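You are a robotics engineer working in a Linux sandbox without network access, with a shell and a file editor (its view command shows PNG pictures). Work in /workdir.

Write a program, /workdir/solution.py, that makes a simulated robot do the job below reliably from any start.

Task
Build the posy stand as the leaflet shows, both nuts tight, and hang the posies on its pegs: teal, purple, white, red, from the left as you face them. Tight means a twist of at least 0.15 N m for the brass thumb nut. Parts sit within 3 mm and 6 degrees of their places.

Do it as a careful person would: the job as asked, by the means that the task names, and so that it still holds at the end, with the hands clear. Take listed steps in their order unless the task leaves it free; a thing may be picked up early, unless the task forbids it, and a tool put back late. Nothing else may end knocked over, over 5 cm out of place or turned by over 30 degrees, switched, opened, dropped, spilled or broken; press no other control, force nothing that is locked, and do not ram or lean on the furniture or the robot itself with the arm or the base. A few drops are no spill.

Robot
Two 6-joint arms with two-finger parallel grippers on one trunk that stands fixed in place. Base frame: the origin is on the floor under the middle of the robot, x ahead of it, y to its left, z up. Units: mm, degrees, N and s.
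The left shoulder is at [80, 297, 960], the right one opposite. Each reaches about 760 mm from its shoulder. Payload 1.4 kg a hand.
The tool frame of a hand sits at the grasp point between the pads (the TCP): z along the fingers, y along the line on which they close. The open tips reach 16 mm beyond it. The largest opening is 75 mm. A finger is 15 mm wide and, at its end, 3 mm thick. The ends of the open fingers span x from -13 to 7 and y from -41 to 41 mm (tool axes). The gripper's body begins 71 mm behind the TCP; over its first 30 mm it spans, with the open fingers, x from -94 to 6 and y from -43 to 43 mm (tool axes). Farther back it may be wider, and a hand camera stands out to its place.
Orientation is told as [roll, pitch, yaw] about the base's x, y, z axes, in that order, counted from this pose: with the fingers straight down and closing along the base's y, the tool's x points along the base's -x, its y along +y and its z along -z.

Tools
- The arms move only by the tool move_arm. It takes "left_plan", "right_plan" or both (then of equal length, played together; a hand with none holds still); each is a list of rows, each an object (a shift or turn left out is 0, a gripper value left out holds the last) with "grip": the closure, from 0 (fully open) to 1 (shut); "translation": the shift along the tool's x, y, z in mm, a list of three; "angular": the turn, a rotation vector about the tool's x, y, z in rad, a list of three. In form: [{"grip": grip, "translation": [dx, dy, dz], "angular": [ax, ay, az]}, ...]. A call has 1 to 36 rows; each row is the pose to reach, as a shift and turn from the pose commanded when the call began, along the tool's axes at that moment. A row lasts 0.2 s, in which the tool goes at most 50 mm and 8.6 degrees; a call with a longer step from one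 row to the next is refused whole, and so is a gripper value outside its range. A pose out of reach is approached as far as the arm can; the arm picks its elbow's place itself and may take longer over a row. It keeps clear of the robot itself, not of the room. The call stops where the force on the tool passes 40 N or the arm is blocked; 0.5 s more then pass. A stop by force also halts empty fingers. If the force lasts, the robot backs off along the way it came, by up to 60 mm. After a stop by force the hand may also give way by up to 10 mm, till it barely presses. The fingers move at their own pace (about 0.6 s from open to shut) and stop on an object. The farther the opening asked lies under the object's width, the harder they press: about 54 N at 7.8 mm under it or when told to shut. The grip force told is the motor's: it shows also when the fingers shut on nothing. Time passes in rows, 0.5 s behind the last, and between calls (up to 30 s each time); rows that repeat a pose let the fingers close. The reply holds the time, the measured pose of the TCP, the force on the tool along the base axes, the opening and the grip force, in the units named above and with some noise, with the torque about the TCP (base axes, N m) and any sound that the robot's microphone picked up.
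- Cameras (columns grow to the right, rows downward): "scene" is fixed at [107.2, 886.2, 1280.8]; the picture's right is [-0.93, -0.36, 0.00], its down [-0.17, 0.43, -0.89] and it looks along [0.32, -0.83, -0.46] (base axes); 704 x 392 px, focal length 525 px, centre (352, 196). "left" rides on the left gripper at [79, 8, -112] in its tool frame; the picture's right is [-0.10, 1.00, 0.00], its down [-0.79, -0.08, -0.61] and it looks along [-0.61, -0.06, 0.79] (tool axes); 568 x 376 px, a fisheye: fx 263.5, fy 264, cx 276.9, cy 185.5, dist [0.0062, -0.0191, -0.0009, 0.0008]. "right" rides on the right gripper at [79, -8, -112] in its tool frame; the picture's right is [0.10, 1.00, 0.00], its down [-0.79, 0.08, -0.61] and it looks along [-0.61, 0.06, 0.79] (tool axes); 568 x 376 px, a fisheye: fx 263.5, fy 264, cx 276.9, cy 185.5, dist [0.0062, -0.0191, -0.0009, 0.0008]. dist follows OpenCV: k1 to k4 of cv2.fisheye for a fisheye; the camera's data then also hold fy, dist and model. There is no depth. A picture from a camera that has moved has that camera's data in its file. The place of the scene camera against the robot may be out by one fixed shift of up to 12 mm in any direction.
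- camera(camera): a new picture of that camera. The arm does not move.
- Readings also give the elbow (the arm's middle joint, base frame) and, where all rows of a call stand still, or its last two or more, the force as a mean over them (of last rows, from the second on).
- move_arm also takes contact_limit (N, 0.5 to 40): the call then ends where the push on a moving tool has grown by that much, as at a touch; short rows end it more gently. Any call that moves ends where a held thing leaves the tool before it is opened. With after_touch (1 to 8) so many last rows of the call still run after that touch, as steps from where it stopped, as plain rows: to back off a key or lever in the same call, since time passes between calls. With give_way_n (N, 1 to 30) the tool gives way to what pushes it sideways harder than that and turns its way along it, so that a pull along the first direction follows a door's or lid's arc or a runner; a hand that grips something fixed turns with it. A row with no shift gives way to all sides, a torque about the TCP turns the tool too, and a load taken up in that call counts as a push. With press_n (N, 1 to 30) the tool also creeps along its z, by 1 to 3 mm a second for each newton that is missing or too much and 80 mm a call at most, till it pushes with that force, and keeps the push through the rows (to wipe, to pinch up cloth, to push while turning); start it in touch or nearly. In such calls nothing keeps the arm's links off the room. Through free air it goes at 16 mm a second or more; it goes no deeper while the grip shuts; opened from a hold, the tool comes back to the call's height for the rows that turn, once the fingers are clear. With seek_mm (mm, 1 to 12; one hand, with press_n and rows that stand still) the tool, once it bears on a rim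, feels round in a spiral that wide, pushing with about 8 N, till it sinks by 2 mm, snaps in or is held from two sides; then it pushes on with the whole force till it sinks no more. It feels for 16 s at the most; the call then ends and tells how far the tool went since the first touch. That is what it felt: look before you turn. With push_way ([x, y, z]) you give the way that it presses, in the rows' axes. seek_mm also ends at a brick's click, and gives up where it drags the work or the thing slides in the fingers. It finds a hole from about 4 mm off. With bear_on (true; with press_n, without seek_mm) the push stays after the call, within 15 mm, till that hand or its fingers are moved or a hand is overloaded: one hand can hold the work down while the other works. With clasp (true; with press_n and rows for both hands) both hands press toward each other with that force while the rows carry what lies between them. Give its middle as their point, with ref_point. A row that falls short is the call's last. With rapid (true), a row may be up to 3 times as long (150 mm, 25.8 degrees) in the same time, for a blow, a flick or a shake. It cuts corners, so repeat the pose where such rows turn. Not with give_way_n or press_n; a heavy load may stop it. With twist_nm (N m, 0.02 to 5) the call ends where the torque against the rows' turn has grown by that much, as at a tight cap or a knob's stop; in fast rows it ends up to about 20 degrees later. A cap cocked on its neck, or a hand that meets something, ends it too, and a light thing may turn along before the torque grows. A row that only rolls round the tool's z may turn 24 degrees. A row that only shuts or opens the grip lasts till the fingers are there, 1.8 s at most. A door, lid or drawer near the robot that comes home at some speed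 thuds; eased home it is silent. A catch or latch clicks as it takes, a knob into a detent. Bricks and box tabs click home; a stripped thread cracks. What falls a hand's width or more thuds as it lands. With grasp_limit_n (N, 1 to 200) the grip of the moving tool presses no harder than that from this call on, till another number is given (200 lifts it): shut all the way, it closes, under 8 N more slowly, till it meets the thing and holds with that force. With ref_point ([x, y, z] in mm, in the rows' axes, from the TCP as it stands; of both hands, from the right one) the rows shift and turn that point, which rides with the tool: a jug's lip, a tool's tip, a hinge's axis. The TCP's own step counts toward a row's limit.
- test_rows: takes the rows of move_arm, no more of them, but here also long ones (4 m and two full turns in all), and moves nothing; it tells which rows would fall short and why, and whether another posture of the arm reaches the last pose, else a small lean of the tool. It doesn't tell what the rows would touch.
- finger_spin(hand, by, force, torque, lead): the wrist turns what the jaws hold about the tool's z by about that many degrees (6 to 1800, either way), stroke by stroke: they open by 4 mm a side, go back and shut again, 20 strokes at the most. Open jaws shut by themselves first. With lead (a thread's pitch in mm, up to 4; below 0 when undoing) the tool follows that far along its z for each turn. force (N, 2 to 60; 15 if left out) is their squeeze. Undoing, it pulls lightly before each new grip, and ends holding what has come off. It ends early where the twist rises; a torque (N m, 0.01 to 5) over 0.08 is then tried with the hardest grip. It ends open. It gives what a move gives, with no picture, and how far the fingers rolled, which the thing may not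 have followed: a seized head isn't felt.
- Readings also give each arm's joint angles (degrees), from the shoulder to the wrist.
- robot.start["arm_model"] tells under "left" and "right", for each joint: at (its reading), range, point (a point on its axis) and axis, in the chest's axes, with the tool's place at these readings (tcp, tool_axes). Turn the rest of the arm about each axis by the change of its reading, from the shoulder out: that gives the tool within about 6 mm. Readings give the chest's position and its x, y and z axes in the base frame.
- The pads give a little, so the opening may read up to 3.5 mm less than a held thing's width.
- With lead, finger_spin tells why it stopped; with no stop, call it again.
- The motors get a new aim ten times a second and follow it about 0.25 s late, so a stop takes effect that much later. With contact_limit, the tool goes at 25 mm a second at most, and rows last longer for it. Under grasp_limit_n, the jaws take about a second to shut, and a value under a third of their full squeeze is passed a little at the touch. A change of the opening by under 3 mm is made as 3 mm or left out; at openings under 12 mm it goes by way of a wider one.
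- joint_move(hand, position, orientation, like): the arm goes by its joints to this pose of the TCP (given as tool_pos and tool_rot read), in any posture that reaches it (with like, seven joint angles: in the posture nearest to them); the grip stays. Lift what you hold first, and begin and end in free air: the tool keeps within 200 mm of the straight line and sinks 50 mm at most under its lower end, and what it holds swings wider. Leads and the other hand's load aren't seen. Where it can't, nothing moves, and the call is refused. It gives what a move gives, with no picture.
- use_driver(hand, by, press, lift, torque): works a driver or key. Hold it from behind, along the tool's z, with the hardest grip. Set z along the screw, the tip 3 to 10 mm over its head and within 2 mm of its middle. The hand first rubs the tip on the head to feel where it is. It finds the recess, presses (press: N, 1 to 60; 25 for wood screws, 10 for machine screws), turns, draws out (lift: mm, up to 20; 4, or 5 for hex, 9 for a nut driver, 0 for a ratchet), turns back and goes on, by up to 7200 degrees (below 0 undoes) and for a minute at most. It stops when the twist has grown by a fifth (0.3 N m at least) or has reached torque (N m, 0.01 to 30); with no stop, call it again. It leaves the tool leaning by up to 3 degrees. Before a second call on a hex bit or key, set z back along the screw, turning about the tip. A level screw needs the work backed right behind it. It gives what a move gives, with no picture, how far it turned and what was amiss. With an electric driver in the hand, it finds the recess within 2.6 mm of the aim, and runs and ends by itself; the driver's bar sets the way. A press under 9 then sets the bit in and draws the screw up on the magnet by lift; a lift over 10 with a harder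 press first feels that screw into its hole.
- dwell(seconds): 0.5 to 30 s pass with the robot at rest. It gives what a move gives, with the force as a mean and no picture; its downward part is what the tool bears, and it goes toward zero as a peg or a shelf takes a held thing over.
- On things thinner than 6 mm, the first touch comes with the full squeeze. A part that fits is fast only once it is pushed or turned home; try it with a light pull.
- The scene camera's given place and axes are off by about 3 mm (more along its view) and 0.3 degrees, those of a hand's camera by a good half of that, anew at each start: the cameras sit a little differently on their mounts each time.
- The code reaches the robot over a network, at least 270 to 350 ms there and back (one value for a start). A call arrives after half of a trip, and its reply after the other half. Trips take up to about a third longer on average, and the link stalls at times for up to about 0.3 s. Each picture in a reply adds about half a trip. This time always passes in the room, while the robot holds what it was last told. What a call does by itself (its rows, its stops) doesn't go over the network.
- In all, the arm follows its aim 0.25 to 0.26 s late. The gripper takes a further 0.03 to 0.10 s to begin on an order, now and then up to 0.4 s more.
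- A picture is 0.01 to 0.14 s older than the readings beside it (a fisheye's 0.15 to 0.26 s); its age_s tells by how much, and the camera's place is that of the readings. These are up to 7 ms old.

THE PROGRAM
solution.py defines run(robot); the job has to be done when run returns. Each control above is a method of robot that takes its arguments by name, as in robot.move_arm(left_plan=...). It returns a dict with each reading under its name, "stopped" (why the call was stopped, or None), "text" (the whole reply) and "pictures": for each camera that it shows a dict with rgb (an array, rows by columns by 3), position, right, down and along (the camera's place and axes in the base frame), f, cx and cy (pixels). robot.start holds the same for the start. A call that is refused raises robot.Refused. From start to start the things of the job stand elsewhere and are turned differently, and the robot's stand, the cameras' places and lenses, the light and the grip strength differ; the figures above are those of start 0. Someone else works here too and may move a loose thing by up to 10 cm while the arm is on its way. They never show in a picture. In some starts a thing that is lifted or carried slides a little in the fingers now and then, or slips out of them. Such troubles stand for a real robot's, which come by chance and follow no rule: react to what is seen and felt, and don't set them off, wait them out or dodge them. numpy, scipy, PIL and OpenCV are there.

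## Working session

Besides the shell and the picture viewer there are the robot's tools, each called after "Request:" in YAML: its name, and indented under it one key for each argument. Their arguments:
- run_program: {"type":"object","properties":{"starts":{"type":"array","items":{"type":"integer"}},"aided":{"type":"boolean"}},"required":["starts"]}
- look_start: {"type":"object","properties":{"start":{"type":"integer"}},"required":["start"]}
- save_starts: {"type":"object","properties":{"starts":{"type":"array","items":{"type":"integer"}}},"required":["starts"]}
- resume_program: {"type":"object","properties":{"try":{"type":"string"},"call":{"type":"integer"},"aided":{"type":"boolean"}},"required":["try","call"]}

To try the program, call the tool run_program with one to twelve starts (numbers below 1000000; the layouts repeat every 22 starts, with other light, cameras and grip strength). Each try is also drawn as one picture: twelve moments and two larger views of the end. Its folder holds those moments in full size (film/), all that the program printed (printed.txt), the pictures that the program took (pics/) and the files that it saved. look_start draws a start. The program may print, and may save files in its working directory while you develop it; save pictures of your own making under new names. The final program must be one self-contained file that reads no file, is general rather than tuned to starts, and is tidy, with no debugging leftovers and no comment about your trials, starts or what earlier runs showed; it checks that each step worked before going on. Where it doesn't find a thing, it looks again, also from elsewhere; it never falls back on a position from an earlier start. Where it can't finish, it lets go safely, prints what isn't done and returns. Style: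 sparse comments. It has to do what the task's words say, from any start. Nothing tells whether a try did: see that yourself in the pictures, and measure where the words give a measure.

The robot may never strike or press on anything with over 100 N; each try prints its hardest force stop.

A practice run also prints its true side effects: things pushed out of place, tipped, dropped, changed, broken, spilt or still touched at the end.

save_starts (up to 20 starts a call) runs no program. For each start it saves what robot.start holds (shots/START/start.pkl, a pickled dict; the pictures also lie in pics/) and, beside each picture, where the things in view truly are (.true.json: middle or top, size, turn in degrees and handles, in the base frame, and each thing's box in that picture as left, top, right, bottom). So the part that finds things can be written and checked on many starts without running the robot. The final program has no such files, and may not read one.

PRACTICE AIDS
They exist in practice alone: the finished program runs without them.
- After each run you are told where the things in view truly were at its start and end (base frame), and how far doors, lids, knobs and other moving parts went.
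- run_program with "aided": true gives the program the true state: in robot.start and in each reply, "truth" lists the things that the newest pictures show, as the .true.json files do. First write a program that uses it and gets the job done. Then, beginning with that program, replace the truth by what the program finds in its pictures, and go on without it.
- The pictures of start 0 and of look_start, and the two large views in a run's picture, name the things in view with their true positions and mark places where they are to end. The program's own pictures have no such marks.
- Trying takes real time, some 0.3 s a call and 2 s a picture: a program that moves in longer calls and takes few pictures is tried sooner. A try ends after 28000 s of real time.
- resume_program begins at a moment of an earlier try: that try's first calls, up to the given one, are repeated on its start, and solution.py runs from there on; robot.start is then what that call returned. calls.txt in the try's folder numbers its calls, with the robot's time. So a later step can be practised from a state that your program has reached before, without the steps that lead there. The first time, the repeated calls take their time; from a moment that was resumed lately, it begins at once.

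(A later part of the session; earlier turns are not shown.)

```bash
cd /workdir/dev && cat src/e_search.py src/f_motion.py
```

```text
# Finding things afresh

CELL, AREA = 3.0, box((150, -450), (780, 520))


@lru_cache(None)
def template(kind, yaw):
    """Weights on the table's grid: positive on the part's wood or brass, negative around it."""
    reach = int(np.abs(kind.boxes).max() / CELL) + 9
    ticks = np.arange(-reach, reach + 1) * CELL
    p = carry(spin(Z, -yaw), grid(ticks, ticks, [0]))[:, :2]
    away = np.min([box_distance(p, b[:, :2]) for b in kind.boxes], 0)
    core, band = np.min([box_distance(p, b[:, :2]) for b in kind.solids], 0) < -2, (away > 7) & (away < 19)
    if kind is POSY:
        ring = np.hypot(p[:, 0] - RING, p[:, 1])
        core = (box_distance(p, box((12, -4), (40, 4))) < 0) | (np.abs(ring - RING_RADIUS) < 2)
        band = (band & (p[:, 0] > 10)) | (ring < 6)
    return (core / core.sum() - band / band.sum()).reshape(len(ticks), -1).astype(np.float32)


def candidates(view, camera, kind, count=8):
    """Poses on the table at which the picture, seen from above, looks like the part."""
    margin = np.abs(kind.boxes).max() + 25
    xs, ys = (np.arange(lo - margin, hi + margin, CELL) for lo, hi in AREA.T)
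    cells = grid(xs, ys, [TABLE + 13]).reshape(len(xs), len(ys), 3)
    points = carry(inv(camera), cells)
    red, green, wood = np.moveaxis(sample(np.dstack([view.rgb[..., :2], view.wood]), view.project(points)), -1, 0)
    seen = view.shows(points) & (camera[2, 3] - TABLE > 0.35 * norm(points, axis=-1))
    if kind in (POST, RAIL) and (seen & (wood < 0.2)).any():
        pale = ramp(red / np.median(red[seen & (wood < 0.2)] + 1), 0.9, 1.4)
        wood = wood * (0.5 + 0.5 * (pale if kind is POST else 1 - pale))
    if kind is POSY:
        wood = wood * ramp(green / (red + 1), 0.45, 0.6)
    wood = np.where(seen, wood, 0.3).astype(np.float32)
    yaws = {"nut": [0], "base": range(0, 180, 4), "rail": range(0, 180, 3),
            "post": range(0, 360, 4), "posy": range(0, 360, 8)}[kind.name]
    merits = np.array([cv2.filter2D(wood, -1, template(kind, yaw)) for yaw in yaws])
    best = np.where(box_distance(cells[..., :2], AREA) < 0, merits.max(0), 0)
    for _ in range(count):
        i, j = np.unravel_index(best.argmax(), best.shape)
        if best[i, j] < 0.3:
            return
        T = shift(xs[i], ys[j], TABLE + kind.rest) @ spin(Z, yaws[merits[:, i, j].argmax()])
        yield T
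        best[box_distance(carry(inv(T), cells)[..., :2], 0.6 * np.abs(kind.boxes).max((0, 1))[:2] * [[-1], [1]]) < 14] = 0


def rests(kind, astray):
    """The ways in which a part may lie, in the frame of its usual one."""
    turns = spin(Z, (0, 180) if kind in (POST, RAIL) else [0])
    if astray and kind is RAIL:
        turns = np.vstack([turns @ spin(X, roll) for roll in (0, -90, 180)])
    if astray and kind is NUT:
        turns = np.vstack([spin(X, (0, 180)), shift(z=4) @ spin(Z, range(0, 360, 45)) @ spin(X, 90)])
    return pose(p=kind.middle) @ turns @ pose(p=-kind.middle)


def alike(kind, A, B):
    """Whether two poses show the part lying the same way."""
    axes = {NUT: [2], RAIL: [0, 2]}.get(kind, [0])
    return np.all((A[:3, axes] * B[:3, axes]).sum(0) > 0.85)


def merit(view, kind, edge):
    """How surely a fit shows this kind of part: it must be near, and match all along and, unless burnt out, in hue."""
    if not edge or edge.weight.sum() < 18:
        return 0.0
    uv = view.project(carry(edge.pose, kind.core)[None])
    r, g, b = np.median(sample(view.rgb, uv)[0], 0)
    hue, far = (r - g) / max(r - b, 1), norm(carry(edge.pose, kind.centre)) - 450 - kind.length
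    off_hue = max(hue - kind.hues[1], (kind.hues[0] - hue) * (sample(view.burnt, uv).mean() < 0.3), 0)
    return min(edge.match, edge.weakest + 0.3, edge.firm + 0.35, edge.share) - 2 * off_hue - max(far, 0) / 500


def tones(view, T, points, others=()):
    points = carry(T, points)
    seen = view.shows(points)
    for other, U in others:
        seen &= ~crosses(carry(inv(U), points), place(inv(U)), other.solids[0], 1)
    return sample(view.rgb, view.project(points[None]))[0][seen] if seen.mean() > 0.6 else None


def label_side(view, T, others):
    """+1 where the base's -y face bears the label, -1 where the other does, 0 where it can't be told."""
    eye = place(inv(T))
    side = -np.sign(eye[1])
    middle, ends = (tones(view, T, grid(xs, [-45 * side], (12, 15, 18)), others)
                    for xs in (np.arange(-36, 37, 4), (-110, -100, -90, -80, 80, 90, 100, 110)))
    if middle is None or ends is None or abs(eye[1]) - 45 < 0.3 * norm(eye):
        return 0
    contrast = np.percentile(middle[:, 2], 70) / np.percentile(ends[:, 2], 70)
    return side if contrast > 1.8 else -side if contrast < 1.4 else 0


def posy_colour(view, T):
    rgb = tones(view, T, grid(np.arange(-62, -22, 2), np.arange(-12, 13, 2), [6]))
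    if rgb is None:
        return None
    r, g, b = rgb.T + 8
    shares = {"red": np.mean((r > 1.7 * g) & (g < 1.25 * b)), "purple": np.mean((b > 1.25 * g) & (r > 0.98 * g)),
              "teal": np.mean((g > 1.18 * r) & (b > 1.12 * r) & (b < 1.15 * g))}
    colour = max(shares, key=shares.get)
    if shares[colour] > 0.25:
        return colour
    return "white" if shares[colour] < 0.15 and g.std() > 0.15 * g.mean() and np.mean(r > 1.25 * b) < 0.25 else None


class World:
    """The arms and the parts, kept up to date from pictures."""

    def __init__(self, start):
        self.state, self.rng = Filter(), np.random.default_rng(0)
        self.left, self.right = self.arms = [Arm(self.state, *a, start) for a in (("left", 1), ("right", -1))]
        self.base, self.rail = Part(self.state, BASE, "base"), Part(self.state, RAIL, "rail")
        self.posts = [Part(self.state, POST, "post") for _ in range(2)]
        self.nuts = [Part(self.state, NUT, "nut") for _ in range(2)]
        self.posies = [Part(self.state, POSY, colour) for colour in COLOURS]
        self.parts = [self.base, self.rail] + self.posts + self.posies + self.nuts

    def other(self, arm):
        return self.right if arm is self.left else self.left

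    def view(self, arm, picture):
        view, to_camera = View(picture), inv(arm.camera.pose)
        for owner in self.arms:
            hand, rest = owner.pieces()
            for cloud in hand + (rest[-6:-4] if owner is arm else rest):
                view.block(carry(to_camera, cloud))
        return view

    def around(self, arm, parts):
        to_camera = inv(arm.camera.pose)
        return [(p.kind, to_camera @ p.pose) for p in self.parts if p.known and p not in parts]

    def accept(self, arm, part, edge):
        # Errors of the models and the lens limit what one picture can tell.
        floor = np.diag(scatter(0.08 + 4e-4 * norm(place(edge.pose)), 0.06) ** 2)
        soften = inv(np.eye(6) + edge.info @ floor)
        self.state.learn(arm.camera, part, edge.pose, soften @ edge.info, soften @ edge.pull)

    def measure(self, view, arm, parts, strict=False):
        """For each part: True where it is seen, False where it should show but doesn't, else None."""
        poses, prior = self.state.doubt(arm.camera, parts)
        edges = fit(view, [(p.kind, T) for p, T in zip(parts, poses)], prior, self.around(arm, parts), self.rng)
        shown = {p: e for p, e in zip(parts, edges) if e and e.weight.sum() > 8}
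        agreed = sum(e.weight.sum() * (e.match - 0.65) for e in shown.values()) > 0
        seen = dict.fromkeys(parts)
        for part, edge in shown.items():
            part.edge = edge
            good = merit(view, part.kind, edge) > 0.78 if strict else agreed and edge.good
            seen[part] = True if good else False if edge.share > 0.5 else None
            if good:
                self.accept(arm, part, edge)
        return seen

    def recognise(self, view, camera, kind, T, astray, around):
        """Fits each way in which the part may lie at T. Gives the best fit, its merit and its lead over the others."""
        ray = place(camera) - carry(T, kind.centre)
        ray, starts = ray / ray[2], T @ rests(kind, astray)
        spread = np.diag(scatter((6, 6, 8), (2, 2, 4)))
        if astray:
            spread = np.c_[np.diag(scatter((5, 5, 4), (10, 10, 12) if kind.length < 200 else (4, 4, 4))), np.r_[8 * ray, 0, 0, 0]]
            if self.base.known and box_distance(carry(inv(self.base.pose), carry(T, kind.centre) + BASE_TOP * ray)[:2],
                                                BASE.solids[0][:, :2]) < kind.length / 3:
                starts = np.vstack([pose(p=height * ray) @ starts for height in (0, BASE_TOP / 2, BASE_TOP)])
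        roots = [level(kind, start) @ spread for start in starts]
        fits = [fit(view, [(kind, inv(camera) @ start)], root @ root.T, around, self.rng)[0] for start, root in zip(starts, roots)]
        best = max(fits, key=partial(merit, view, kind))
        rivals = [e.match for e in fits if best and e and not alike(kind, e.pose, best.pose)]
        return best, merit(view, kind, best), best and best.match - max(rivals, default=0)

    def search(self, view, arm, parts):
        """Looks for these parts of one kind, and takes up or makes sure of those that it finds."""
        kind, wanted, camera = parts[0].kind, list(parts), arm.camera.pose
        astray, bar = any(p.astray for p in parts), 0.78 - min(0.1, 0.004 * max(p.searches for p in parts))
        only = astray and sum(not p.sure for p in self.posies) == 1
        view = view.without([(k, U) for k, U in self.around(arm, parts) if k.length >= kind.length])
        for T in [*(lying(kind, p.pose) for p in parts if p.astray), *candidates(view, camera, kind)]:
            around = [(k, U) for k, U in self.around(arm, wanted) if not (astray and k is BASE)]
            best, worth, lead = self.recognise(view, camera, kind, T, astray, around)
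            side = worth > bar and (label_side(view, best.pose, around) if kind is BASE else 1)
            if side < 0:
                best, = fit(view, [(kind, best.pose @ spin(Z, 180))], np.diag(scatter(0.6, 0.3) ** 2), around, self.rng)
            if not side or not best:
                continue
            T, colour = camera @ best.pose, kind is POSY and posy_colour(view, best.pose)
            centre = carry(T, kind.centre)
            there = [p for p in self.parts if p.kind is kind and p.known and norm(carry(p.pose, kind.centre) - centre) < 18]
            for part in there or [p for p in wanted if not p.known]:
                if part in wanted and (kind is not POSY or colour == part.name or (not colour and only)):
                    if not there or not alike(kind, T, part.pose):
                        part.take_up(T)
                        part.seen_from = place(camera)
                        self.accept(arm, part, best)
                    part.sure = lead > 0.04 and unit(part.seen_from - centre) @ unit(place(camera) - centre) < 0.975
                    wanted.remove(part)
                    break
            if not wanted:
                return

    def frame(self):
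        """The base and the wooden parts that are built on it."""
        return [self.base] + [p for p in [self.rail] + self.posts if p.rides_on(self.base)]

    def relocate(self, view, arm):
        """Looks round its last place for the base together with what is built on it."""
        base, frame, last = self.base, self.frame(), self.base.pose
        guesses = last @ nudge(self.rng.normal(0, 1, (8, 6)) * scatter((30, 30, 0), (0, 0, 8)))
        for T in [*guesses, *candidates(view, arm.camera.pose, BASE, 3)]:
            base.lay(T @ spin(Z, 180 * (T[:, 0] @ last[:, 0] < 0)), 25, 7)
            poses, prior = self.state.doubt(arm.camera, frame)
            edges = fit(view, [(p.kind, U) for p, U in zip(frame, poses)], prior, [], self.rng)
            shown = [e for e in edges if e and e.share > 0.25]
            if len(shown) > 1 and shown[0] is edges[0] and all(e.match > 0.75 and e.firm > 0.3 for e in shown):
                base.lay(arm.camera.pose @ edges[0].pose, 5, 2)
                base.sure = True
                return
        base.lay(last, 40, 30)
        base.known = False

    def observe(self, view, arm):
        """Updates all known parts and looks for the others. Gives the outcome for each."""
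        if not self.base.known and len(self.frame()) > 1:
            self.relocate(view, arm)
        known = [p for p in self.parts if p.known and (self.base.known or not p.rides_on(self.base))]
        seen = self.measure(view, arm, known) if known else {}
        for part in [p for p in known if seen[p] is False]:
            seen.update(self.measure(view, arm, [part], not any(seen.values())))
            if seen[part] is False and not part.sure:
                part.lose()
                del seen[part]
        if any(seen.values()) or False not in seen.values():
            for kind in (RAIL, BASE, POST, POSY, NUT):
                missing = [p for p in self.parts if p.kind is kind and not p.sure]
                if missing:
                    self.search(view, arm, missing)
            for part in [p for p in self.parts if not p.known]:
                part.odds *= 1 - 0.8 * self.coverage(view, arm)
        return seen

    def coverage(self, view, arm):
        """How well the picture shows each place on the table and its surroundings."""
        camera = arm.camera.pose
        around = Part.PLACES[:, None] + grid((-55, 0, 55), (-55, 0, 55), [0])
        rays = place(camera) - Part.PLACES
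        return (view.shows(carry(inv(camera), around)).all(1) * ramp(unit(rays)[:, 2], 0.45, 0.8)
                * ramp(norm(rays, axis=1), 520, 380))


# Motion

SHAKE = np.outer([1, -0.85, 0.7, -0.55, 0.4, -0.25, 0.1, 0], [0.5, 0.6, -0.8, 0.8, 0.8, 0.8]) * DEG


class Setback(Exception):
    """A step went wrong in a way that a fresh attempt may mend."""


class DeadEnd(Exception):
    """The job can't be finished."""


def eased(path, tools, mm, degrees):
    """Spreads a path of joint angles over rows, starting and ending gently."""
    distance, angle = gap(tools[:-1], tools[1:])
    cost = np.max([distance / mm, angle / degrees, np.abs(np.diff(path, axis=0)).max(1) / DEG / degrees], 0)
    length = np.r_[0, np.cumsum(cost + 1e-9)]
    t = np.linspace(0, 1, int(1.5 * length[-1]) + 3)[1:]
    return np.stack([np.interp(t * t * (3 - 2 * t) * length[-1], length, joint) for joint in path.T], 1)


def through(*points):
    legs = [np.linspace(a, b, 2 + int(np.abs(b - a).max() / (2 * DEG)))[1:] for a, b in zip(points, points[1:])]
    return np.vstack([points[0]] + legs)


class Rig:
    """Moves the arms on the estimate and keeps them off the things."""

    def __init__(self, robot):
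        self.robot, self.world = robot, World(robot.start)
        self.rng = np.random.default_rng(1)
        self.walls = [box((-300, -700, 0), (158, 700, 893)), box((-300, -700, 0), (125, 700, 1300))]

    def obstacles(self, arm, skip=()):
        out, base = [(np.eye(4), b) for b in self.walls], self.world.base
        for part in self.world.parts:
            if part.known and part not in skip and not (arm and part.rides_on(arm)):
                T, doubt = part.pose, 30 * (part.rides_on(base) and not base.known)
                out += [(T, b + [[-doubt], [doubt]]) for b in part.kind.boxes]
        return out

    def body(self, arm, q, opening, load=None):
        """Points with radii that cover the arm, and its load, at each of these joint angles."""
        frames = arm.frames(q)
        hand = np.vstack([PALM, finger(-1, opening), finger(1, opening)] + ([] if load is None else [load]))
        balls = np.stack([carry(frames[int(b[0])], b[1:4]) for b in BALLS[4:]], -2)
        return (np.concatenate([balls, carry(frames[6], hand)], -2),
                np.r_[BALLS[4:, 4], np.full(len(PALM), 3), np.zeros(len(hand) - len(PALM))])

    def apart(self, points, radii, arm, q):
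        """Clearance of such points from an arm at the joint angles q."""
        frames = arm.frames(q)
        balls = np.array([carry(frames[int(b[0])], b[1:4]) for b in BALLS])
        hand = carry(inv(frames[6]), points)
        gaps = [norm(points - ball, axis=-1) - r for ball, r in zip(balls, BALLS[:, 4])]
        wide = arm.opening / 2 + np.array([9, 25])
        gaps += [box_distance(hand, box((-30, -wide[0], -15), (7, wide[0], 16))),
                 box_distance(hand, box((-62, -wide[1], -68), (7, wide[1], -15))),
                 box_distance(hand, box((-94, -48, -101), (7, 48, -61)))]
        return (np.min(gaps, 0) - radii).min(-1)

    def clearance(self, arm, q, opening=None, load=None, obstacles=None, alone=False):
        points, radii = self.body(arm, q, arm.opening if opening is None else opening, load)
        other = self.world.other(arm)
        least = np.inf if alone else self.apart(points, radii, other, other.q) - 14
        # The elbow and forearm stay high above everything but the other arm.
        points, radii = points[..., 5:, :], radii[5:]
        least = np.minimum(least, (points[..., 2] - TABLE - radii).min(-1) + 2)
        low, high = (points - radii[:, None]).min(1) - 35, (points + radii[:, None]).max(1) + 35
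        for T, bounds in self.obstacles(arm) if obstacles is None else obstacles:
            middle, half = carry(T, bounds.mean(0)), np.abs(T[:3, :3]) @ np.ptp(bounds, axis=0) / 2
            near = ((middle + half > low) & (middle - half < high)).all(1)
            if near.any():
                gaps = box_distance((points[near] - place(T)) @ T[:3, :3], bounds) - radii
                least[near] = np.minimum(least[near], gaps.min(1))
        return least

    def load_of(self, arm):
        return carry(arm.held.offset, arm.held.kind.cloud) if arm.held else None

    def route(self, arm, goal):
        """Bends the straight path in joint space until it is free. Gives it and the clearance that it lacks."""
        load, obstacles, rng = self.load_of(arm), self.obstacles(arm), self.rng
        ends = self.clearance(arm, np.array([arm.q, goal]), None, load, obstacles)

        def rated(stops):
            path = through(*stops)
            points = place(arm.chain.tool(path))
            near = [norm(points - points[i], axis=1) + 200 * norm(path - path[i], axis=1) for i in (0, -1)]
            wanted = np.minimum(22, np.minimum(ends[0] + 0.1 * near[0], ends[1] + 0.1 * near[1]) - 1.5)
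            clear = self.clearance(arm, path, None, load, obstacles)
            lack = np.maximum(wanted - clear, 0)
            return SimpleNamespace(stops=stops, path=path, lack=lack.max(), cost=lack @ lack + 2 * len(path),
                                   free=np.all(clear > np.minimum(0.4 * wanted, wanted - 1)))

        best = now = straight = rated(arm.q + np.outer([0, 0.15, 0.4, 0.6, 0.85, 1], goal - arm.q))
        for attempt in range(600):
            if best.free and best.lack <= attempt / 25:
                return best.path, best.lack
            now = straight if attempt % 120 == 0 else now
            first, last = np.sort(rng.integers(1, 5, 2))
            stops, size = now.stops.copy(), rng.uniform(0.1, 1) * min(1.5, 0.3 + now.lack / 25)
            step = size * (rng.normal(0, 55, 3) + (-35, 0, 35))
            turn = nudge(size * rng.normal(0, 1, 6) * scatter(0, 14))
            stops[first:last + 1], room = arm.chain.solve(pose(p=step) @ arm.chain.tool(stops[first:last + 1]) @ turn)
            if room.min() > -15:
                stops[1:-1] = np.clip(stops[1:-1], Chain.LOW + DEG, Chain.HIGH - DEG)
                now = min(now, rated(stops), key=lambda r: r.cost)
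                best = min(best, now, key=lambda r: (not r.free, r.cost))
        raise Setback("no free way for the %s arm" % arm.name)

    def note(self, reply, driven):
        for arm in self.world.arms:
            arm.follow(arm.reading(reply), arm is driven)
            arm.opening, arm.twist = reply[arm.name + "_gripper_width"], reply[arm.name + "_ft_torque"][2]

    def play(self, arm, path, grips=None, **options):
        """Commands these joint angles, one a row."""
        for first in range(0, len(path), 36):
            tools = arm.chain.tool(np.array(path[first:first + 36]))
            rows = [{"translation": d[:3].tolist(), "angular": d[3:].tolist()} for d in nudge_of(inv(arm.aim) @ tools)]
            for row, grip in zip(rows, grips[first:] if grips else ()):
                row["grip"] = grip
            try:
                reply = self.robot.move_arm(**{arm.name + "_plan": rows}, **options)
            except self.robot.Refused as refusal:
                raise Setback(refusal)
            self.note(reply, None if grips else arm)
            trouble = reply["stopped"] or self.fell_short(arm, reply)
            arm.aim = arm.reading(reply) if trouble else tools[-1]
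            for holder in self.world.arms:
                if holder.held and not grips and holder.opening < holder.held.kind.width - 6:
                    part, holder.held = holder.held, None
                    part.lose()
                    raise Setback("the %s slipped out" % part.name)
            if trouble:
                raise Setback(trouble)

    def fell_short(self, arm, reply):
        """Tells of a row that wasn't reached, and then makes the measured pose the commanded one."""
        if "out of reach" not in reply["text"]:
            return None
        with suppress(self.robot.Refused):
            self.robot.joint_move(hand=arm.name, position=reply[arm.name + "_tool_pos"],
                                  orientation=reply[arm.name + "_tool_rot"], like=reply[arm.name + "_joint angles"])
        return "the %s arm fell short" % arm.name

    def command(self, arm):
        return arm.chain.solve(arm.aim)[0]

    def lead(self, arm, q, push=None):
        """How far the soft joints are commanded past q to bear the load and to push (point, force)."""
        frames, part = arm.frames(q), arm.held
        loads = [push] if push else []
        if part:
            loads.append((carry(frames[6] @ part.offset, part.kind.middle), part.kind.weight * Z))
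        return arm.bias + sum(arm.chain.torques(frames, *load) for load in loads) / Chain.STIFFNESS

    def follow(self, arm, path, mm, degrees, push=None, shake=0.0):
        """Runs along a path that starts where the arm is. A fading shake at its end frees the joints."""
        start, end = self.command(arm) - arm.q, self.lead(arm, path[-1], push)
        length = np.r_[0, np.cumsum(norm(np.diff(path, axis=0), axis=1) + 1e-6)]
        path = path + start + np.outer(length / length[-1], end - start)
        rows = eased(path, arm.chain.tool(path), mm, degrees)
        self.play(arm, np.vstack([rows, rows[-1] + shake * SHAKE if shake else rows[-1:]]))

    def reach(self, arm, T):
        q, room = arm.joints(T)
        if room.min() < -1:
            raise Setback("out of the %s arm's reach" % arm.name)
        return q

    def travel(self, arm, T):
        path, lack = self.route(arm, self.reach(arm, T))
        self.follow(arm, path, *np.array((26, 4.5) if arm.held else (36, 5.5)) / (1 + lack / 10))

    def curve(self, arm, tools, mm, degrees, push=None, shake=0.0):
        """Runs through tool poses, the first of which is about where the tool is."""
        self.follow(arm, np.vstack([arm.q, self.reach(arm, tools)[1:]]), mm, degrees, push, shake)

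    def line(self, arm, T, mm=14.0, push=None, shake=0.0):
        self.follow(arm, self.reach(arm, blend(arm.pose, T, np.linspace(0, 1, 12))), mm, 3, push, shake)

    def settle(self, arm, T, within, point=(0, 0, 0), tries=4):
        """Brings this point of the tool, in free air, to where it is at the pose T."""
        for _ in range(tries):
            self.line(arm, T, 10, shake=1.0)
            lag = np.clip(self.reach(arm, T) - arm.q, -1.5 * DEG, 1.5 * DEG)
            arm.bias += lag * (0.25 + 0.5 * ramp(np.abs(lag), 0.3 * DEG, 0.9 * DEG))
            if norm((carry(T, point) - carry(arm.pose, point)) * (1, 1, 0.6)) < within:
                return True
        return False

    @contextmanager
    def close_work(self, arm):
        """After a setback in here, the hand backs out straight to where it began."""
        start = arm.pose
        try:
            yield
        except Setback:
            if not arm.held:
                self.grip(arm, 45)
            self.line(arm, start, 6)
            raise

    def grip(self, arm, opening, limit=200):
        closure = float(np.clip(1 - opening / 75, 0, 1))
        self.play(arm, [self.command(arm)] * 2, [closure] * 2, grasp_limit_n=limit)

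    def picture(self, arm):
        return self.robot.camera(camera=arm.name)["pictures"][arm.name]

    def look(self, arm):
        view, base = self.world.view(arm, self.picture(arm)), self.world.base
        seen = self.world.observe(view, arm)
        outcomes = [seen.get(part) for part in self.world.frame()]
        base.misses = 0 if True in outcomes else base.misses + (False in outcomes)
        if base.misses > 3:
            base.lose()
            raise Setback("the base isn't where it was")
        return view, seen

    def park(self, arm):
        T = hand_pose((270, 390 * arm.side, 1010), 20 * arm.side, -10)
        if gap(arm.pose, T)[0] > 30:
            self.travel(arm, T)

    def viewpoint(self, arm, target, prefer, distance=(150, 230), avoid=(), skip=()):
        """A tool pose from which the camera sees the target; prefer rates the directions toward the camera."""
        count, rng, other = 3000, self.rng, self.world.other(arm)
        toward = np.arctan2(*(target - arm.chain.root)[1::-1]) / DEG
        R = hand_pose((0, 0, 0), toward + rng.uniform(-70, 70, count), rng.uniform(-80, 10, count),
                      rng.uniform(-35, 35, count))
        side, up = rng.uniform(-0.65, 0.65, count), rng.uniform(0.1, 0.5, count)
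        ray = unit(np.c_[np.tan(side), -np.tan(up), np.ones(count)])
        far = rng.uniform(*distance, count)
        seen_at = carry(arm.camera.offset, ray * far[:, None])
        tools = pose(p=target - np.einsum("nij,nj->ni", R[:, :3, :3], seen_at)) @ R
        q, room = arm.joints(tools)
        eyes = carry(tools, place(arm.camera.offset))
        merit = (prefer(unit(eyes - target)) - far / 400 + np.minimum(room, 12) / 30
                 - ramp(np.hypot(0.55 * side, up), 0.36, 0.22) - 0.08 * norm(q - arm.q, axis=1))
        order = [i for i in np.argsort(-merit) if room[i] > 3][:240]
        obstacles, hiding = self.obstacles(arm), self.obstacles(arm, skip)
        for first in range(0, len(order), 30):
            chosen = np.array(order[first:first + 30])
            free = self.clearance(arm, q[chosen], None, self.load_of(arm), obstacles) > 22
            for busy in avoid:
                free &= self.apart(*self.body(arm, q[chosen], arm.opening), other, busy) > 36
            sight = target + (eyes[chosen] - target)[:, None] * np.linspace(0.2, 1, 12)[:, None]
            free &= self.apart(sight, 0, other, avoid[-1] if len(avoid) else other.q) > 4
            for T, bounds in hiding:
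                free &= ~crosses(carry(inv(T), sight[:, 0]), carry(inv(T), sight[:, -1]), bounds, 3)
            if free.any():
                return tools[chosen[free][0]]
        return None
```

```bash
cd /workdir/dev && cat src/g_handling.py
```

```text
# Picking and placing

HOVER = 45.0
# Place, yaw and pitch of the holds on a posy's stem that keep the fingers off its leaves and its ring.
STEM_HOLDS = ((14, 0, 36), (19, 0, 28), (22, 0, 15), (23, 0, 0), (25, 0, -14), (27, 0, -30), (29, 0, -43), (30, 0, -49),
              (31, 180, 15), (28, 180, 0), (25, 180, -14), (23, 180, -30), (22, 180, -43), (21, 180, -49))


def fingertips(kind):
    return np.vstack([finger(side, kind.width + 9, FINGER[:1]) for side in (-1, 1)])


def holds(kind, places, yaws, pitches, tip=3.5, rolls=(0,)):
    """Tool poses in the frame of a lying part, with the fingertips this high over the table."""
    x, *turns = grid(places, yaws, pitches, rolls).T
    R = hand_pose((0, 0, 0), *turns)
    pad, lowest = carry(R, (-2, 0, 12)), carry(R, fingertips(kind))[..., 2].min(1)
    return shift(x - pad[:, 0], -pad[:, 1], tip - kind.rest - lowest) @ R


def any_holds(kind):
    """Costs and holds for merely moving a part."""
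    if kind is POSY:
        G = np.vstack([holds(kind, *hold, rolls=(0, -18, 18)) for hold in STEM_HOLDS])
    else:
        G = holds(kind, {POST: (50, 80, 110, 140), RAIL: (0, -60, 60), NUT: 0}[kind],
                  range(0, 360, 20 if kind is NUT else 180), (41, 36, 28, 15, 0, -14, -30, -43, -49))
    return np.abs(G[:, 0, 3] - kind.middle[0]) / 300 + 0.5 * np.abs(G[:, 2, 2] + 0.98) + 5 * np.abs(G[:, 2, 1]), G


def strain(arm, tools):
    """A cost for how near the arm comes to its limits over each series of poses."""
    room = arm.room(tools).min(-1)
    return np.where(room > 3.5, 1 - np.minimum(room, 16) / 16, np.inf)


def cheapest(moves, ends, stop):
    """The cheapest series of (spot, way) from spot 0, where each way takes a part up and puts it down."""
    so_far, links, best, least = np.r_[0, stop[1:] + np.inf], [], [], np.inf
    for _ in range(4):
        total = so_far[:, None] + ends
        if total.min() < least:
            least, (spot, way) = total.min(), np.unravel_index(total.argmin(), total.shape)
            best = [(spot, moves.shape[1] + way)]
            for sources, ways in links[::-1]:
                way = ways[spot]
                best[:0], spot = [(sources[way], way), (spot, way)], sources[way]
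        taken = so_far[:, None] + moves
        put = taken.min(0) + moves
        links.append((taken.argmin(0), put.argmin(1)))
        so_far = put.min(1) + stop
    return best


def raised(T, heights):
    """Each of the poses T at each of these heights above it."""
    return shift(z=np.array(heights, float)) @ T[..., None, :, :]


class Handler(Rig):
    """Finds, picks up and moves the parts."""

    def __init__(self, robot):
        super().__init__(robot)
        self.ground, self.goal, self.reserved, self.setbacks = None, None, [], 0

    def survey(self):
        world = self.world
        for arm in world.arms:
            self.park(arm)
            self.grip(arm, 0)
            arm.camera.local = inv(arm.chain.tool(arm.q)) @ camera_pose(self.picture(arm))
        views = [((340, 170, 1040), -20, -20, 0), ((400, 110, 1000), -35, -25, 15), ((330, 120, 930), 25, -25, -10),
                 ((400, 120, 900), -80, -10, 0), ((400, 150, 920), -20, -55, -15), ((330, 200, 890), -35, 8, 0)]
        for arm in world.arms:
            for (x, y, z), yaw, pitch, roll in views:
                self.travel(arm, hand_pose((x, y * arm.side, z), yaw * arm.side, pitch, roll * arm.side))
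                self.look(arm)
            self.park(arm)
        for part in world.parts:
            self.find(part)
        self.bound_ground()

    def bound_ground(self):
        """Keeps the work to the stretch of table on which the parts lie."""
        world = self.world
        ends = np.vstack([carry(p.pose, p.kind.cloud) for p in world.parts])
        back = carry(world.base.pose, BASE.cloud)[:, 0].max()
        self.ground = box((max(185, ends[:, 0].min()), ends[:, 1].min() - 5), (back + 10, ends[:, 1].max() + 45))
        # The leaflet leans back behind the base.
        self.walls.append(box((back + 80, world.base.pose[1, 3] - 330, 800), (1200, 1200, 1020)))

    def find(self, part):
        """Looks for a missing part wherever it is likeliest to be, and then again from another side."""
        while not part.sure:
            part.searches += 1
            if part.searches > 40:
                raise DeadEnd("can't find the " + part.name)
            if part.known and part.searches % 5:
                spot, near = carry(part.pose, part.kind.centre), 150 + part.kind.length / 3
                before = unit(part.seen_from - spot)
                self.inspect(spot, lambda v: -2 * np.abs(v[:, 2] - 0.7) - 2 * ramp(v @ before, 0.85, 0.97),
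                             (near, near + 100), [part])
            else:
                part.lose()
                spot = max(part.PLACES, key=lambda p: part.odds @ part.near(p, 50))
                part.odds *= 1 - 0.4 * part.near(spot, 60)
                if part.kind is BASE:
                    self.inspect(spot, lambda v: -2 * np.abs(v[:, 2] - 0.5), (300, 420), self.world.parts)
                else:
                    self.inspect(spot, lambda v: v[:, 2], (230, 350))

    def inspect(self, target, prefer, distance, skip=()):
        """Looks at a point with whichever free hand gets the better view."""
        for arm in sorted(self.world.arms, key=lambda a: self.rng.normal(0, 60) - target[1] * a.side):
            other = self.world.other(arm)
            if not arm.held:
                if not other.held:
                    self.park(other)
                T = self.viewpoint(arm, target, lambda v: prefer(v) + 0.5 * self.rng.random(len(v)), distance, skip=skip)
                if T is not None:
                    self.grip(arm, 0)
                    self.travel(arm, T)
                    return self.look(arm)[1]
        return {}

    def tightness(self, arm, tools, opening, obstacles, least=1.5):
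        """A cost for how near the arm comes to things at these poses."""
        q, room = arm.joints(tools)
        clear = self.clearance(arm, q, opening, None, obstacles, True) - least
        if clear.min() < 0 or room.min() < 1:
            return np.inf
        return ramp(clear.min(), 4, 0) + 2 * ramp(clear[-1], 16, 0)

    def spots(self, part):
        """Free places on the table for a part, with the room around each: now, and off what is reserved."""
        cells = grid(*(np.arange(lo, hi, 4) for lo, hi in self.ground.T), [TABLE + 12])
        count, kind = 30000 if part.kind in (POST, RAIL) else 3000, part.kind
        rng = np.random.default_rng(self.setbacks)
        xy = rng.uniform(*self.ground, (count, 2))
        poses = shift(*xy.T, TABLE + kind.rest) @ spin(Z, rng.uniform(-180, 180, count))
        points = carry(poses, np.unique(kind.cloud * (1, 1, 0), axis=0))[..., :2]
        space, rooms = np.minimum(20 - box_distance(cells[:, :2], self.ground), 40), []
        for things in (self.obstacles(None, [part]), self.reserved):
            for T, bounds in things:
                space = np.minimum(space, box_distance(carry(inv(T), cells), bounds))
            plan = np.pad(space.reshape(len(np.unique(cells[:, 0])), -1), 1)
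            index = np.clip(np.int32((points - self.ground[0]) / 4 + 1.5), 0, np.array(plan.shape) - 1)
            rooms.append(plan[index[..., 0], index[..., 1]].min(1))
        chosen = np.union1d(*(np.flatnonzero(room > 16)[:800] for room in rooms))
        return poses[chosen], rooms[0][chosen], rooms[1][chosen]

    def in_the_way(self, part, things):
        points = carry(part.pose, part.kind.cloud)
        return any(box_distance(carry(inv(T), points), bounds).min() < 10 for T, bounds in things)

    def plan(self, part, options):
        """The first of the fewest and easiest moves that end with a part taken by one of the options.

        An option is a cost, an arm and a hold. Gives arm, hold and where to put the part (None: keep it).
        """
        kind, obstacles = part.kind, self.obstacles(None, [part])
        poses, room, lasting = self.spots(part)
        distance, angle = gap(part.pose, poses)
        stop = np.r_[np.inf, 3 - room / 40 + distance / 700 + angle / 300 * (kind is not NUT)]
        stay = np.where(np.r_[not self.in_the_way(part, self.reserved), lasting > 16], 0, np.inf)
        poses = np.concatenate([part.pose[None], poses])
        ways = [(cost, arm, G) for arm in self.world.arms for cost, G in zip(*any_holds(kind))]
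        moves, ways, whim = len(ways), ways + options, min(0.15 * self.setbacks, 1)
        costs = np.array([cost + self.rng.uniform(0, whim) + strain(arm, raised(poses @ G, (0, HOVER)))
                          for cost, arm, G in ways]).T
        costs[:, moves:] += stay[:, None]
        checked, fresh = set(), [(0, way) for way in np.flatnonzero(costs[0] < np.inf)]
        for _ in range(400):
            for spot, way in fresh:
                _, arm, G = ways[way]
                tight = self.tightness(arm, raised(poses[spot] @ G, (0, 20, HOVER)), kind.width + 9,
                                       obstacles + (self.coming(part) if way >= moves else []))
                costs[spot, way] += tight
                if spot and tight > 0.5:
                    distance, angle = gap(poses[spot], poses[1:])
                    costs[1:, way] += 0.3 * ((distance < 40) & (angle < 30))
                    stop[1:] += 0.03 * (distance < 40)
            checked.update(fresh)
            steps = cheapest(costs[:, :moves], costs[:, moves:], stop)
            fresh = [step for step in steps if step not in checked]
            if not steps:
                break
            if not fresh:
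                return (*ways[steps[0][1]][1:], poses[steps[1][0]] if len(steps) > 1 else None)
        raise Setback("can't get a good hold on the " + part.name)

    def plan_turn(self, part):
        """Arm, hold and pose of release that tip a part toward upright by up to a quarter turn, or else just move it."""
        kind, P, rng, count = part.kind, part.pose, self.rng, 6000
        obstacles, (spots, room, _) = self.obstacles(None, [part]), self.spots(part)
        chosen = rng.integers(len(spots), size=count)
        turn = rng.uniform(66 if kind is NUT else 48, 90, count) * (rng.random(count) < 0.9)
        heading = np.arctan2(-P[0, 2], P[1, 2]) / DEG + (P[2, 2] < -0.7) * rng.uniform(0, 360, count)
        frame = pose(p=carry(P, kind.centre)) @ spin(Z, heading if kind is NUT else np.full(count, yaw_of(P)))
        hand = hand_pose((0, 0, 0), 90 * (kind is NUT) + 180 * rng.integers(2, size=count), rng.uniform(-50, 44, count))
        G = inv(P) @ frame @ hand @ shift(1, 0, -14)
        ends = spots[chosen] @ spin(X, turn) @ inv(frame) @ P
        lowest = np.minimum(carry(ends, kind.cloud)[..., 2].min(1), carry(ends @ G, fingertips(kind))[..., 2].min(1) - 2)
        ends = shift(z=TABLE - lowest) @ ends
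        tools = np.concatenate([raised(T @ G, (0, 20, HOVER)) for T in (P, ends)], 1)
        safety = room[chosen] + np.minimum(-box_distance(place(ends)[:, :2], self.ground), 60)
        costs = np.array([strain(arm, tools) - turn / 15 - safety / 20 for arm in self.world.arms])
        for a, i in zip(*np.unravel_index(np.argsort(costs, None)[:1500], costs.shape)):
            if costs[a, i] < np.inf and self.tightness(self.world.arms[a], tools[i], kind.width + 9, obstacles) < np.inf:
                return self.world.arms[a], G[i], ends[i]
        return None

    def coming(self, part):
        """What will stand in the room by the time that this part is needed."""
        return [] if self.goal is None else [(self.goal, b) for b in FRAME[:{RAIL: 2, POSY: 4}.get(part.kind, 3)]]

    def graspable(self, part, obstacles, effort=np.inf):
        return any(strain(arm, T) < 0.4 * effort and self.tightness(arm, T, part.kind.width + 9, obstacles) < effort
                   for arm in self.world.arms for T in raised(part.pose @ any_holds(part.kind)[1], (0, 20, HOVER)))

    def free_up(self, part):
        """Gets a part to lie the right way up where a hand can take it."""
        for _ in range(8):
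            self.find(part)
            wrong_way = upset(part.kind, part.pose)
            if not wrong_way and self.graspable(part, self.obstacles(None, [part])):
                return
            turn = wrong_way and self.plan_turn(part)
            if turn:
                self.move(part, *turn)
            else:
                self.tease_out(part)
        raise Setback("can't get at the " + part.name)

    def make_ready(self, part, options):
        """Moves a part until it lies clear and one of the options can take it. Gives that arm and hold."""
        for _ in range(6):
            self.free_up(part)
            arm, G, T = self.plan(part, options)
            if T is None:
                return arm, G
            self.move(part, arm, G, T)
        raise Setback("can't get a good hold on the " + part.name)

    def move(self, part, arm, G, T):
        self.pick(arm, part, G)
        self.put_down(arm, T)

    def tease_out(self, part):
        """Draws a part that no hold can get at into the open, with the shut fingertips pressing on it."""
        kind, rng, count, obstacles = part.kind, self.rng, 3000, self.obstacles(None, [part])
        steps, centre = carry(spin(Z, rng.uniform(0, 360, count)), 35 * X), carry(part.pose, kind.centre)
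        moved = carry(part.pose, kind.cloud) + np.multiply.outer([0.2, 0.5, 1], steps)[:, :, None]
        room = np.min([box_distance(carry(inv(T), moved), bounds).min(-1) for T, bounds in obstacles], 0)
        R = hand_pose((0, 0, 0), *rng.uniform((-180, -50, -20), (180, 20, 20), (count, 3)).T)
        along = 0.7 * rng.uniform(*kind.solids[0][:, 0], count) + 0.3 * kind.middle[0] - kind.centre[0]
        along *= rng.random(count) < 0.5
        start = pose(p=centre + np.outer(along, part.pose[:3, 0]) + kind.width / 2 * Z) @ R @ shift(1, 0, -16)
        tools = np.concatenate([raised(start, (HOVER, 0)), raised(pose(p=steps) @ start, (0, HOVER))], 1)
        gain = np.minimum(room, 25).sum(0) / 10 - norm(centre[:2] + steps[:, :2] - self.ground.mean(0), axis=1) / 40
        costs = np.array([strain(arm, tools) - gain + 3 * R[:, 2, 2] + np.abs(along) / 30 for arm in self.world.arms])
        for a, i in zip(*np.unravel_index(np.argsort(costs, None), costs.shape)):
            arm = self.world.arms[a]
            if costs[a, i] < np.inf and self.tightness(arm, tools[i], 0, obstacles) < np.inf:
                break
        else:
            part.lose()
            raise Setback("can't get at the " + part.name)
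        self.make_way(arm, tools[i])
        self.grip(arm, 0)
        self.travel(arm, tools[i, 0])
        self.confirm(arm, part)
        slip = pose(p=carry(part.pose, kind.centre) - centre)
        with self.close_work(arm):
            self.settle(arm, slip @ shift(z=12) @ tools[i, 1], 1.5, tries=2)
            for T in slip @ shift(z=-6) @ tools[i, 1:3]:
                self.line(arm, T, 4, (place(T), -3 * Z))
        self.line(arm, shift(z=HOVER) @ arm.pose)
        part.lose()

    def fetch(self, part, options):
        arm, G = self.make_ready(part, options)
        self.pick(arm, part, G)
        return arm

    def make_way(self, arm, tools):
        """Parks the other arm if it is near any of these poses."""
        other = self.world.other(arm)
        points, radii = self.body(arm, through(arm.q, *self.reach(arm, tools)), 40, self.load_of(arm))
        if self.apart(points, radii, other, other.q).min() < 50:
            self.park(other)

    def confirm(self, arm, part):
        """Measures a lying part from close by, with a second look from higher up if in doubt."""
        start = arm.pose
        for height in (0, 50):
            if height and arm.room(shift(z=height) @ start) > 2:
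                self.travel(arm, shift(z=height) @ start)
            part.loosen(level(part.kind, part.pose) * scatter((2.5, 2.5, 0), (0, 0, 2)))
            view, seen = self.look(arm)
            if seen[part]:
                return
        part.lose()
        self.world.search(view, arm, [part])
        raise Setback("the %s isn't where it was" % part.name)

    def pick(self, arm, part, G):
        width = part.kind.width
        self.make_way(arm, raised(part.pose @ G, (HOVER, 0)))
        q = self.reach(arm, raised(part.pose @ G, (0, 20)))
        opening = next(width + extra for extra in (22, 16, 12, 9) if extra == 9 or self.clearance(
            arm, q, width + extra, None, self.obstacles(arm, [part]), True).min() > min(extra / 4, 5))
        self.grip(arm, max(opening, 45))
        self.travel(arm, shift(z=HOVER) @ part.pose @ G)
        self.confirm(arm, part)
        self.grip(arm, opening)
        with self.close_work(arm):
            self.settle(arm, shift(z=28) @ part.pose @ G, 1.5, tries=2)
            self.settle(arm, part.pose @ G, 1.0, tries=2)
            self.grip(arm, 0)
            if abs(arm.opening - width + 1) > 3.5:
                part.lose()
                raise Setback("missed the " + part.name)
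        self.seize(arm, part, G)
        self.line(arm, shift(z=HOVER) @ arm.pose, 10)

    def seize(self, arm, part, G):
        """The pads centre and square the part; it stays as it lay along them."""
        part.lay_as = inv(lying(part.kind, part.pose)) @ part.pose if upset(part.kind, part.pose) else np.eye(4)
        d = nudge_of(inv(arm.pose) @ part.pose @ G) * (1, 0, 1, 0, 1, 0)
        local = nudge(d) @ inv(G)
        play = scatter((1.5, 0.4, 1.5), (0.6, 1.5, 0.6) if part.kind in (POST, RAIL) else (3, 3, 3))
        part.reset(arm, local, twists(inv(local)) * play)
        arm.held = part

    def check_hold(self, arm, *watchers):
        """Measures anew how the part lies in the fingers, as it may have slid."""
        part = arm.held
        for width in (1, 2.5):
            part.loosen(width * twists(inv(part.offset)) * scatter((2, 0.05, 2), (0.1, 3, 0.1)))
            if self.sees(part, arm, *watchers):
                return True
        return False

    def sees(self, part, *eyes):
        return any([self.look(eye)[1].get(part) for eye in eyes])

    def put_down(self, arm, T):
        part = arm.held
        self.make_way(arm, raised(T @ inv(part.offset), (HOVER, 0)))
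        self.travel(arm, shift(z=HOVER) @ T @ inv(part.offset))
        seen, flat = self.check_hold(arm), T[2, 2] > 0.9999
        with self.close_work(arm):
            self.line(arm, shift(z=8) @ T @ inv(part.offset))
            self.line(arm, shift(z=-2) @ T @ inv(part.offset), 4)
        self.let_go(arm, part.kind.width + (12 if flat else 9))
        part.lay(part.pose, 2, 2)
        if not (seen and flat):
            part.lose()
        if not flat:
            self.line(arm, arm.pose @ shift(z=-25), 5)
        self.line(arm, shift(z=HOVER) @ arm.pose)

    def lay_aside(self, arm):
        """Puts the held part on the nearest free place that the hand can get to, the way up that it lay."""
        part = arm.held
        poses, room, _ = self.spots(part)
        poses = poses @ part.lay_as
        distance, angle = gap(part.pose, poses)
        tools = raised(poses @ inv(part.offset), (0, 20, HOVER))
        costs = strain(arm, tools) - room / 40 + distance / 300 + angle / 200
        for i in np.argsort(costs)[:200]:
            if costs[i] + self.tightness(arm, tools[i], part.kind.width + 12, self.obstacles(arm), -3) < np.inf:
                return self.put_down(arm, poses[i])
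        raise Setback("no place to put the %s down" % part.name)

    def let_go(self, arm, opening):
        arm.held = None
        self.grip(arm, opening)
```

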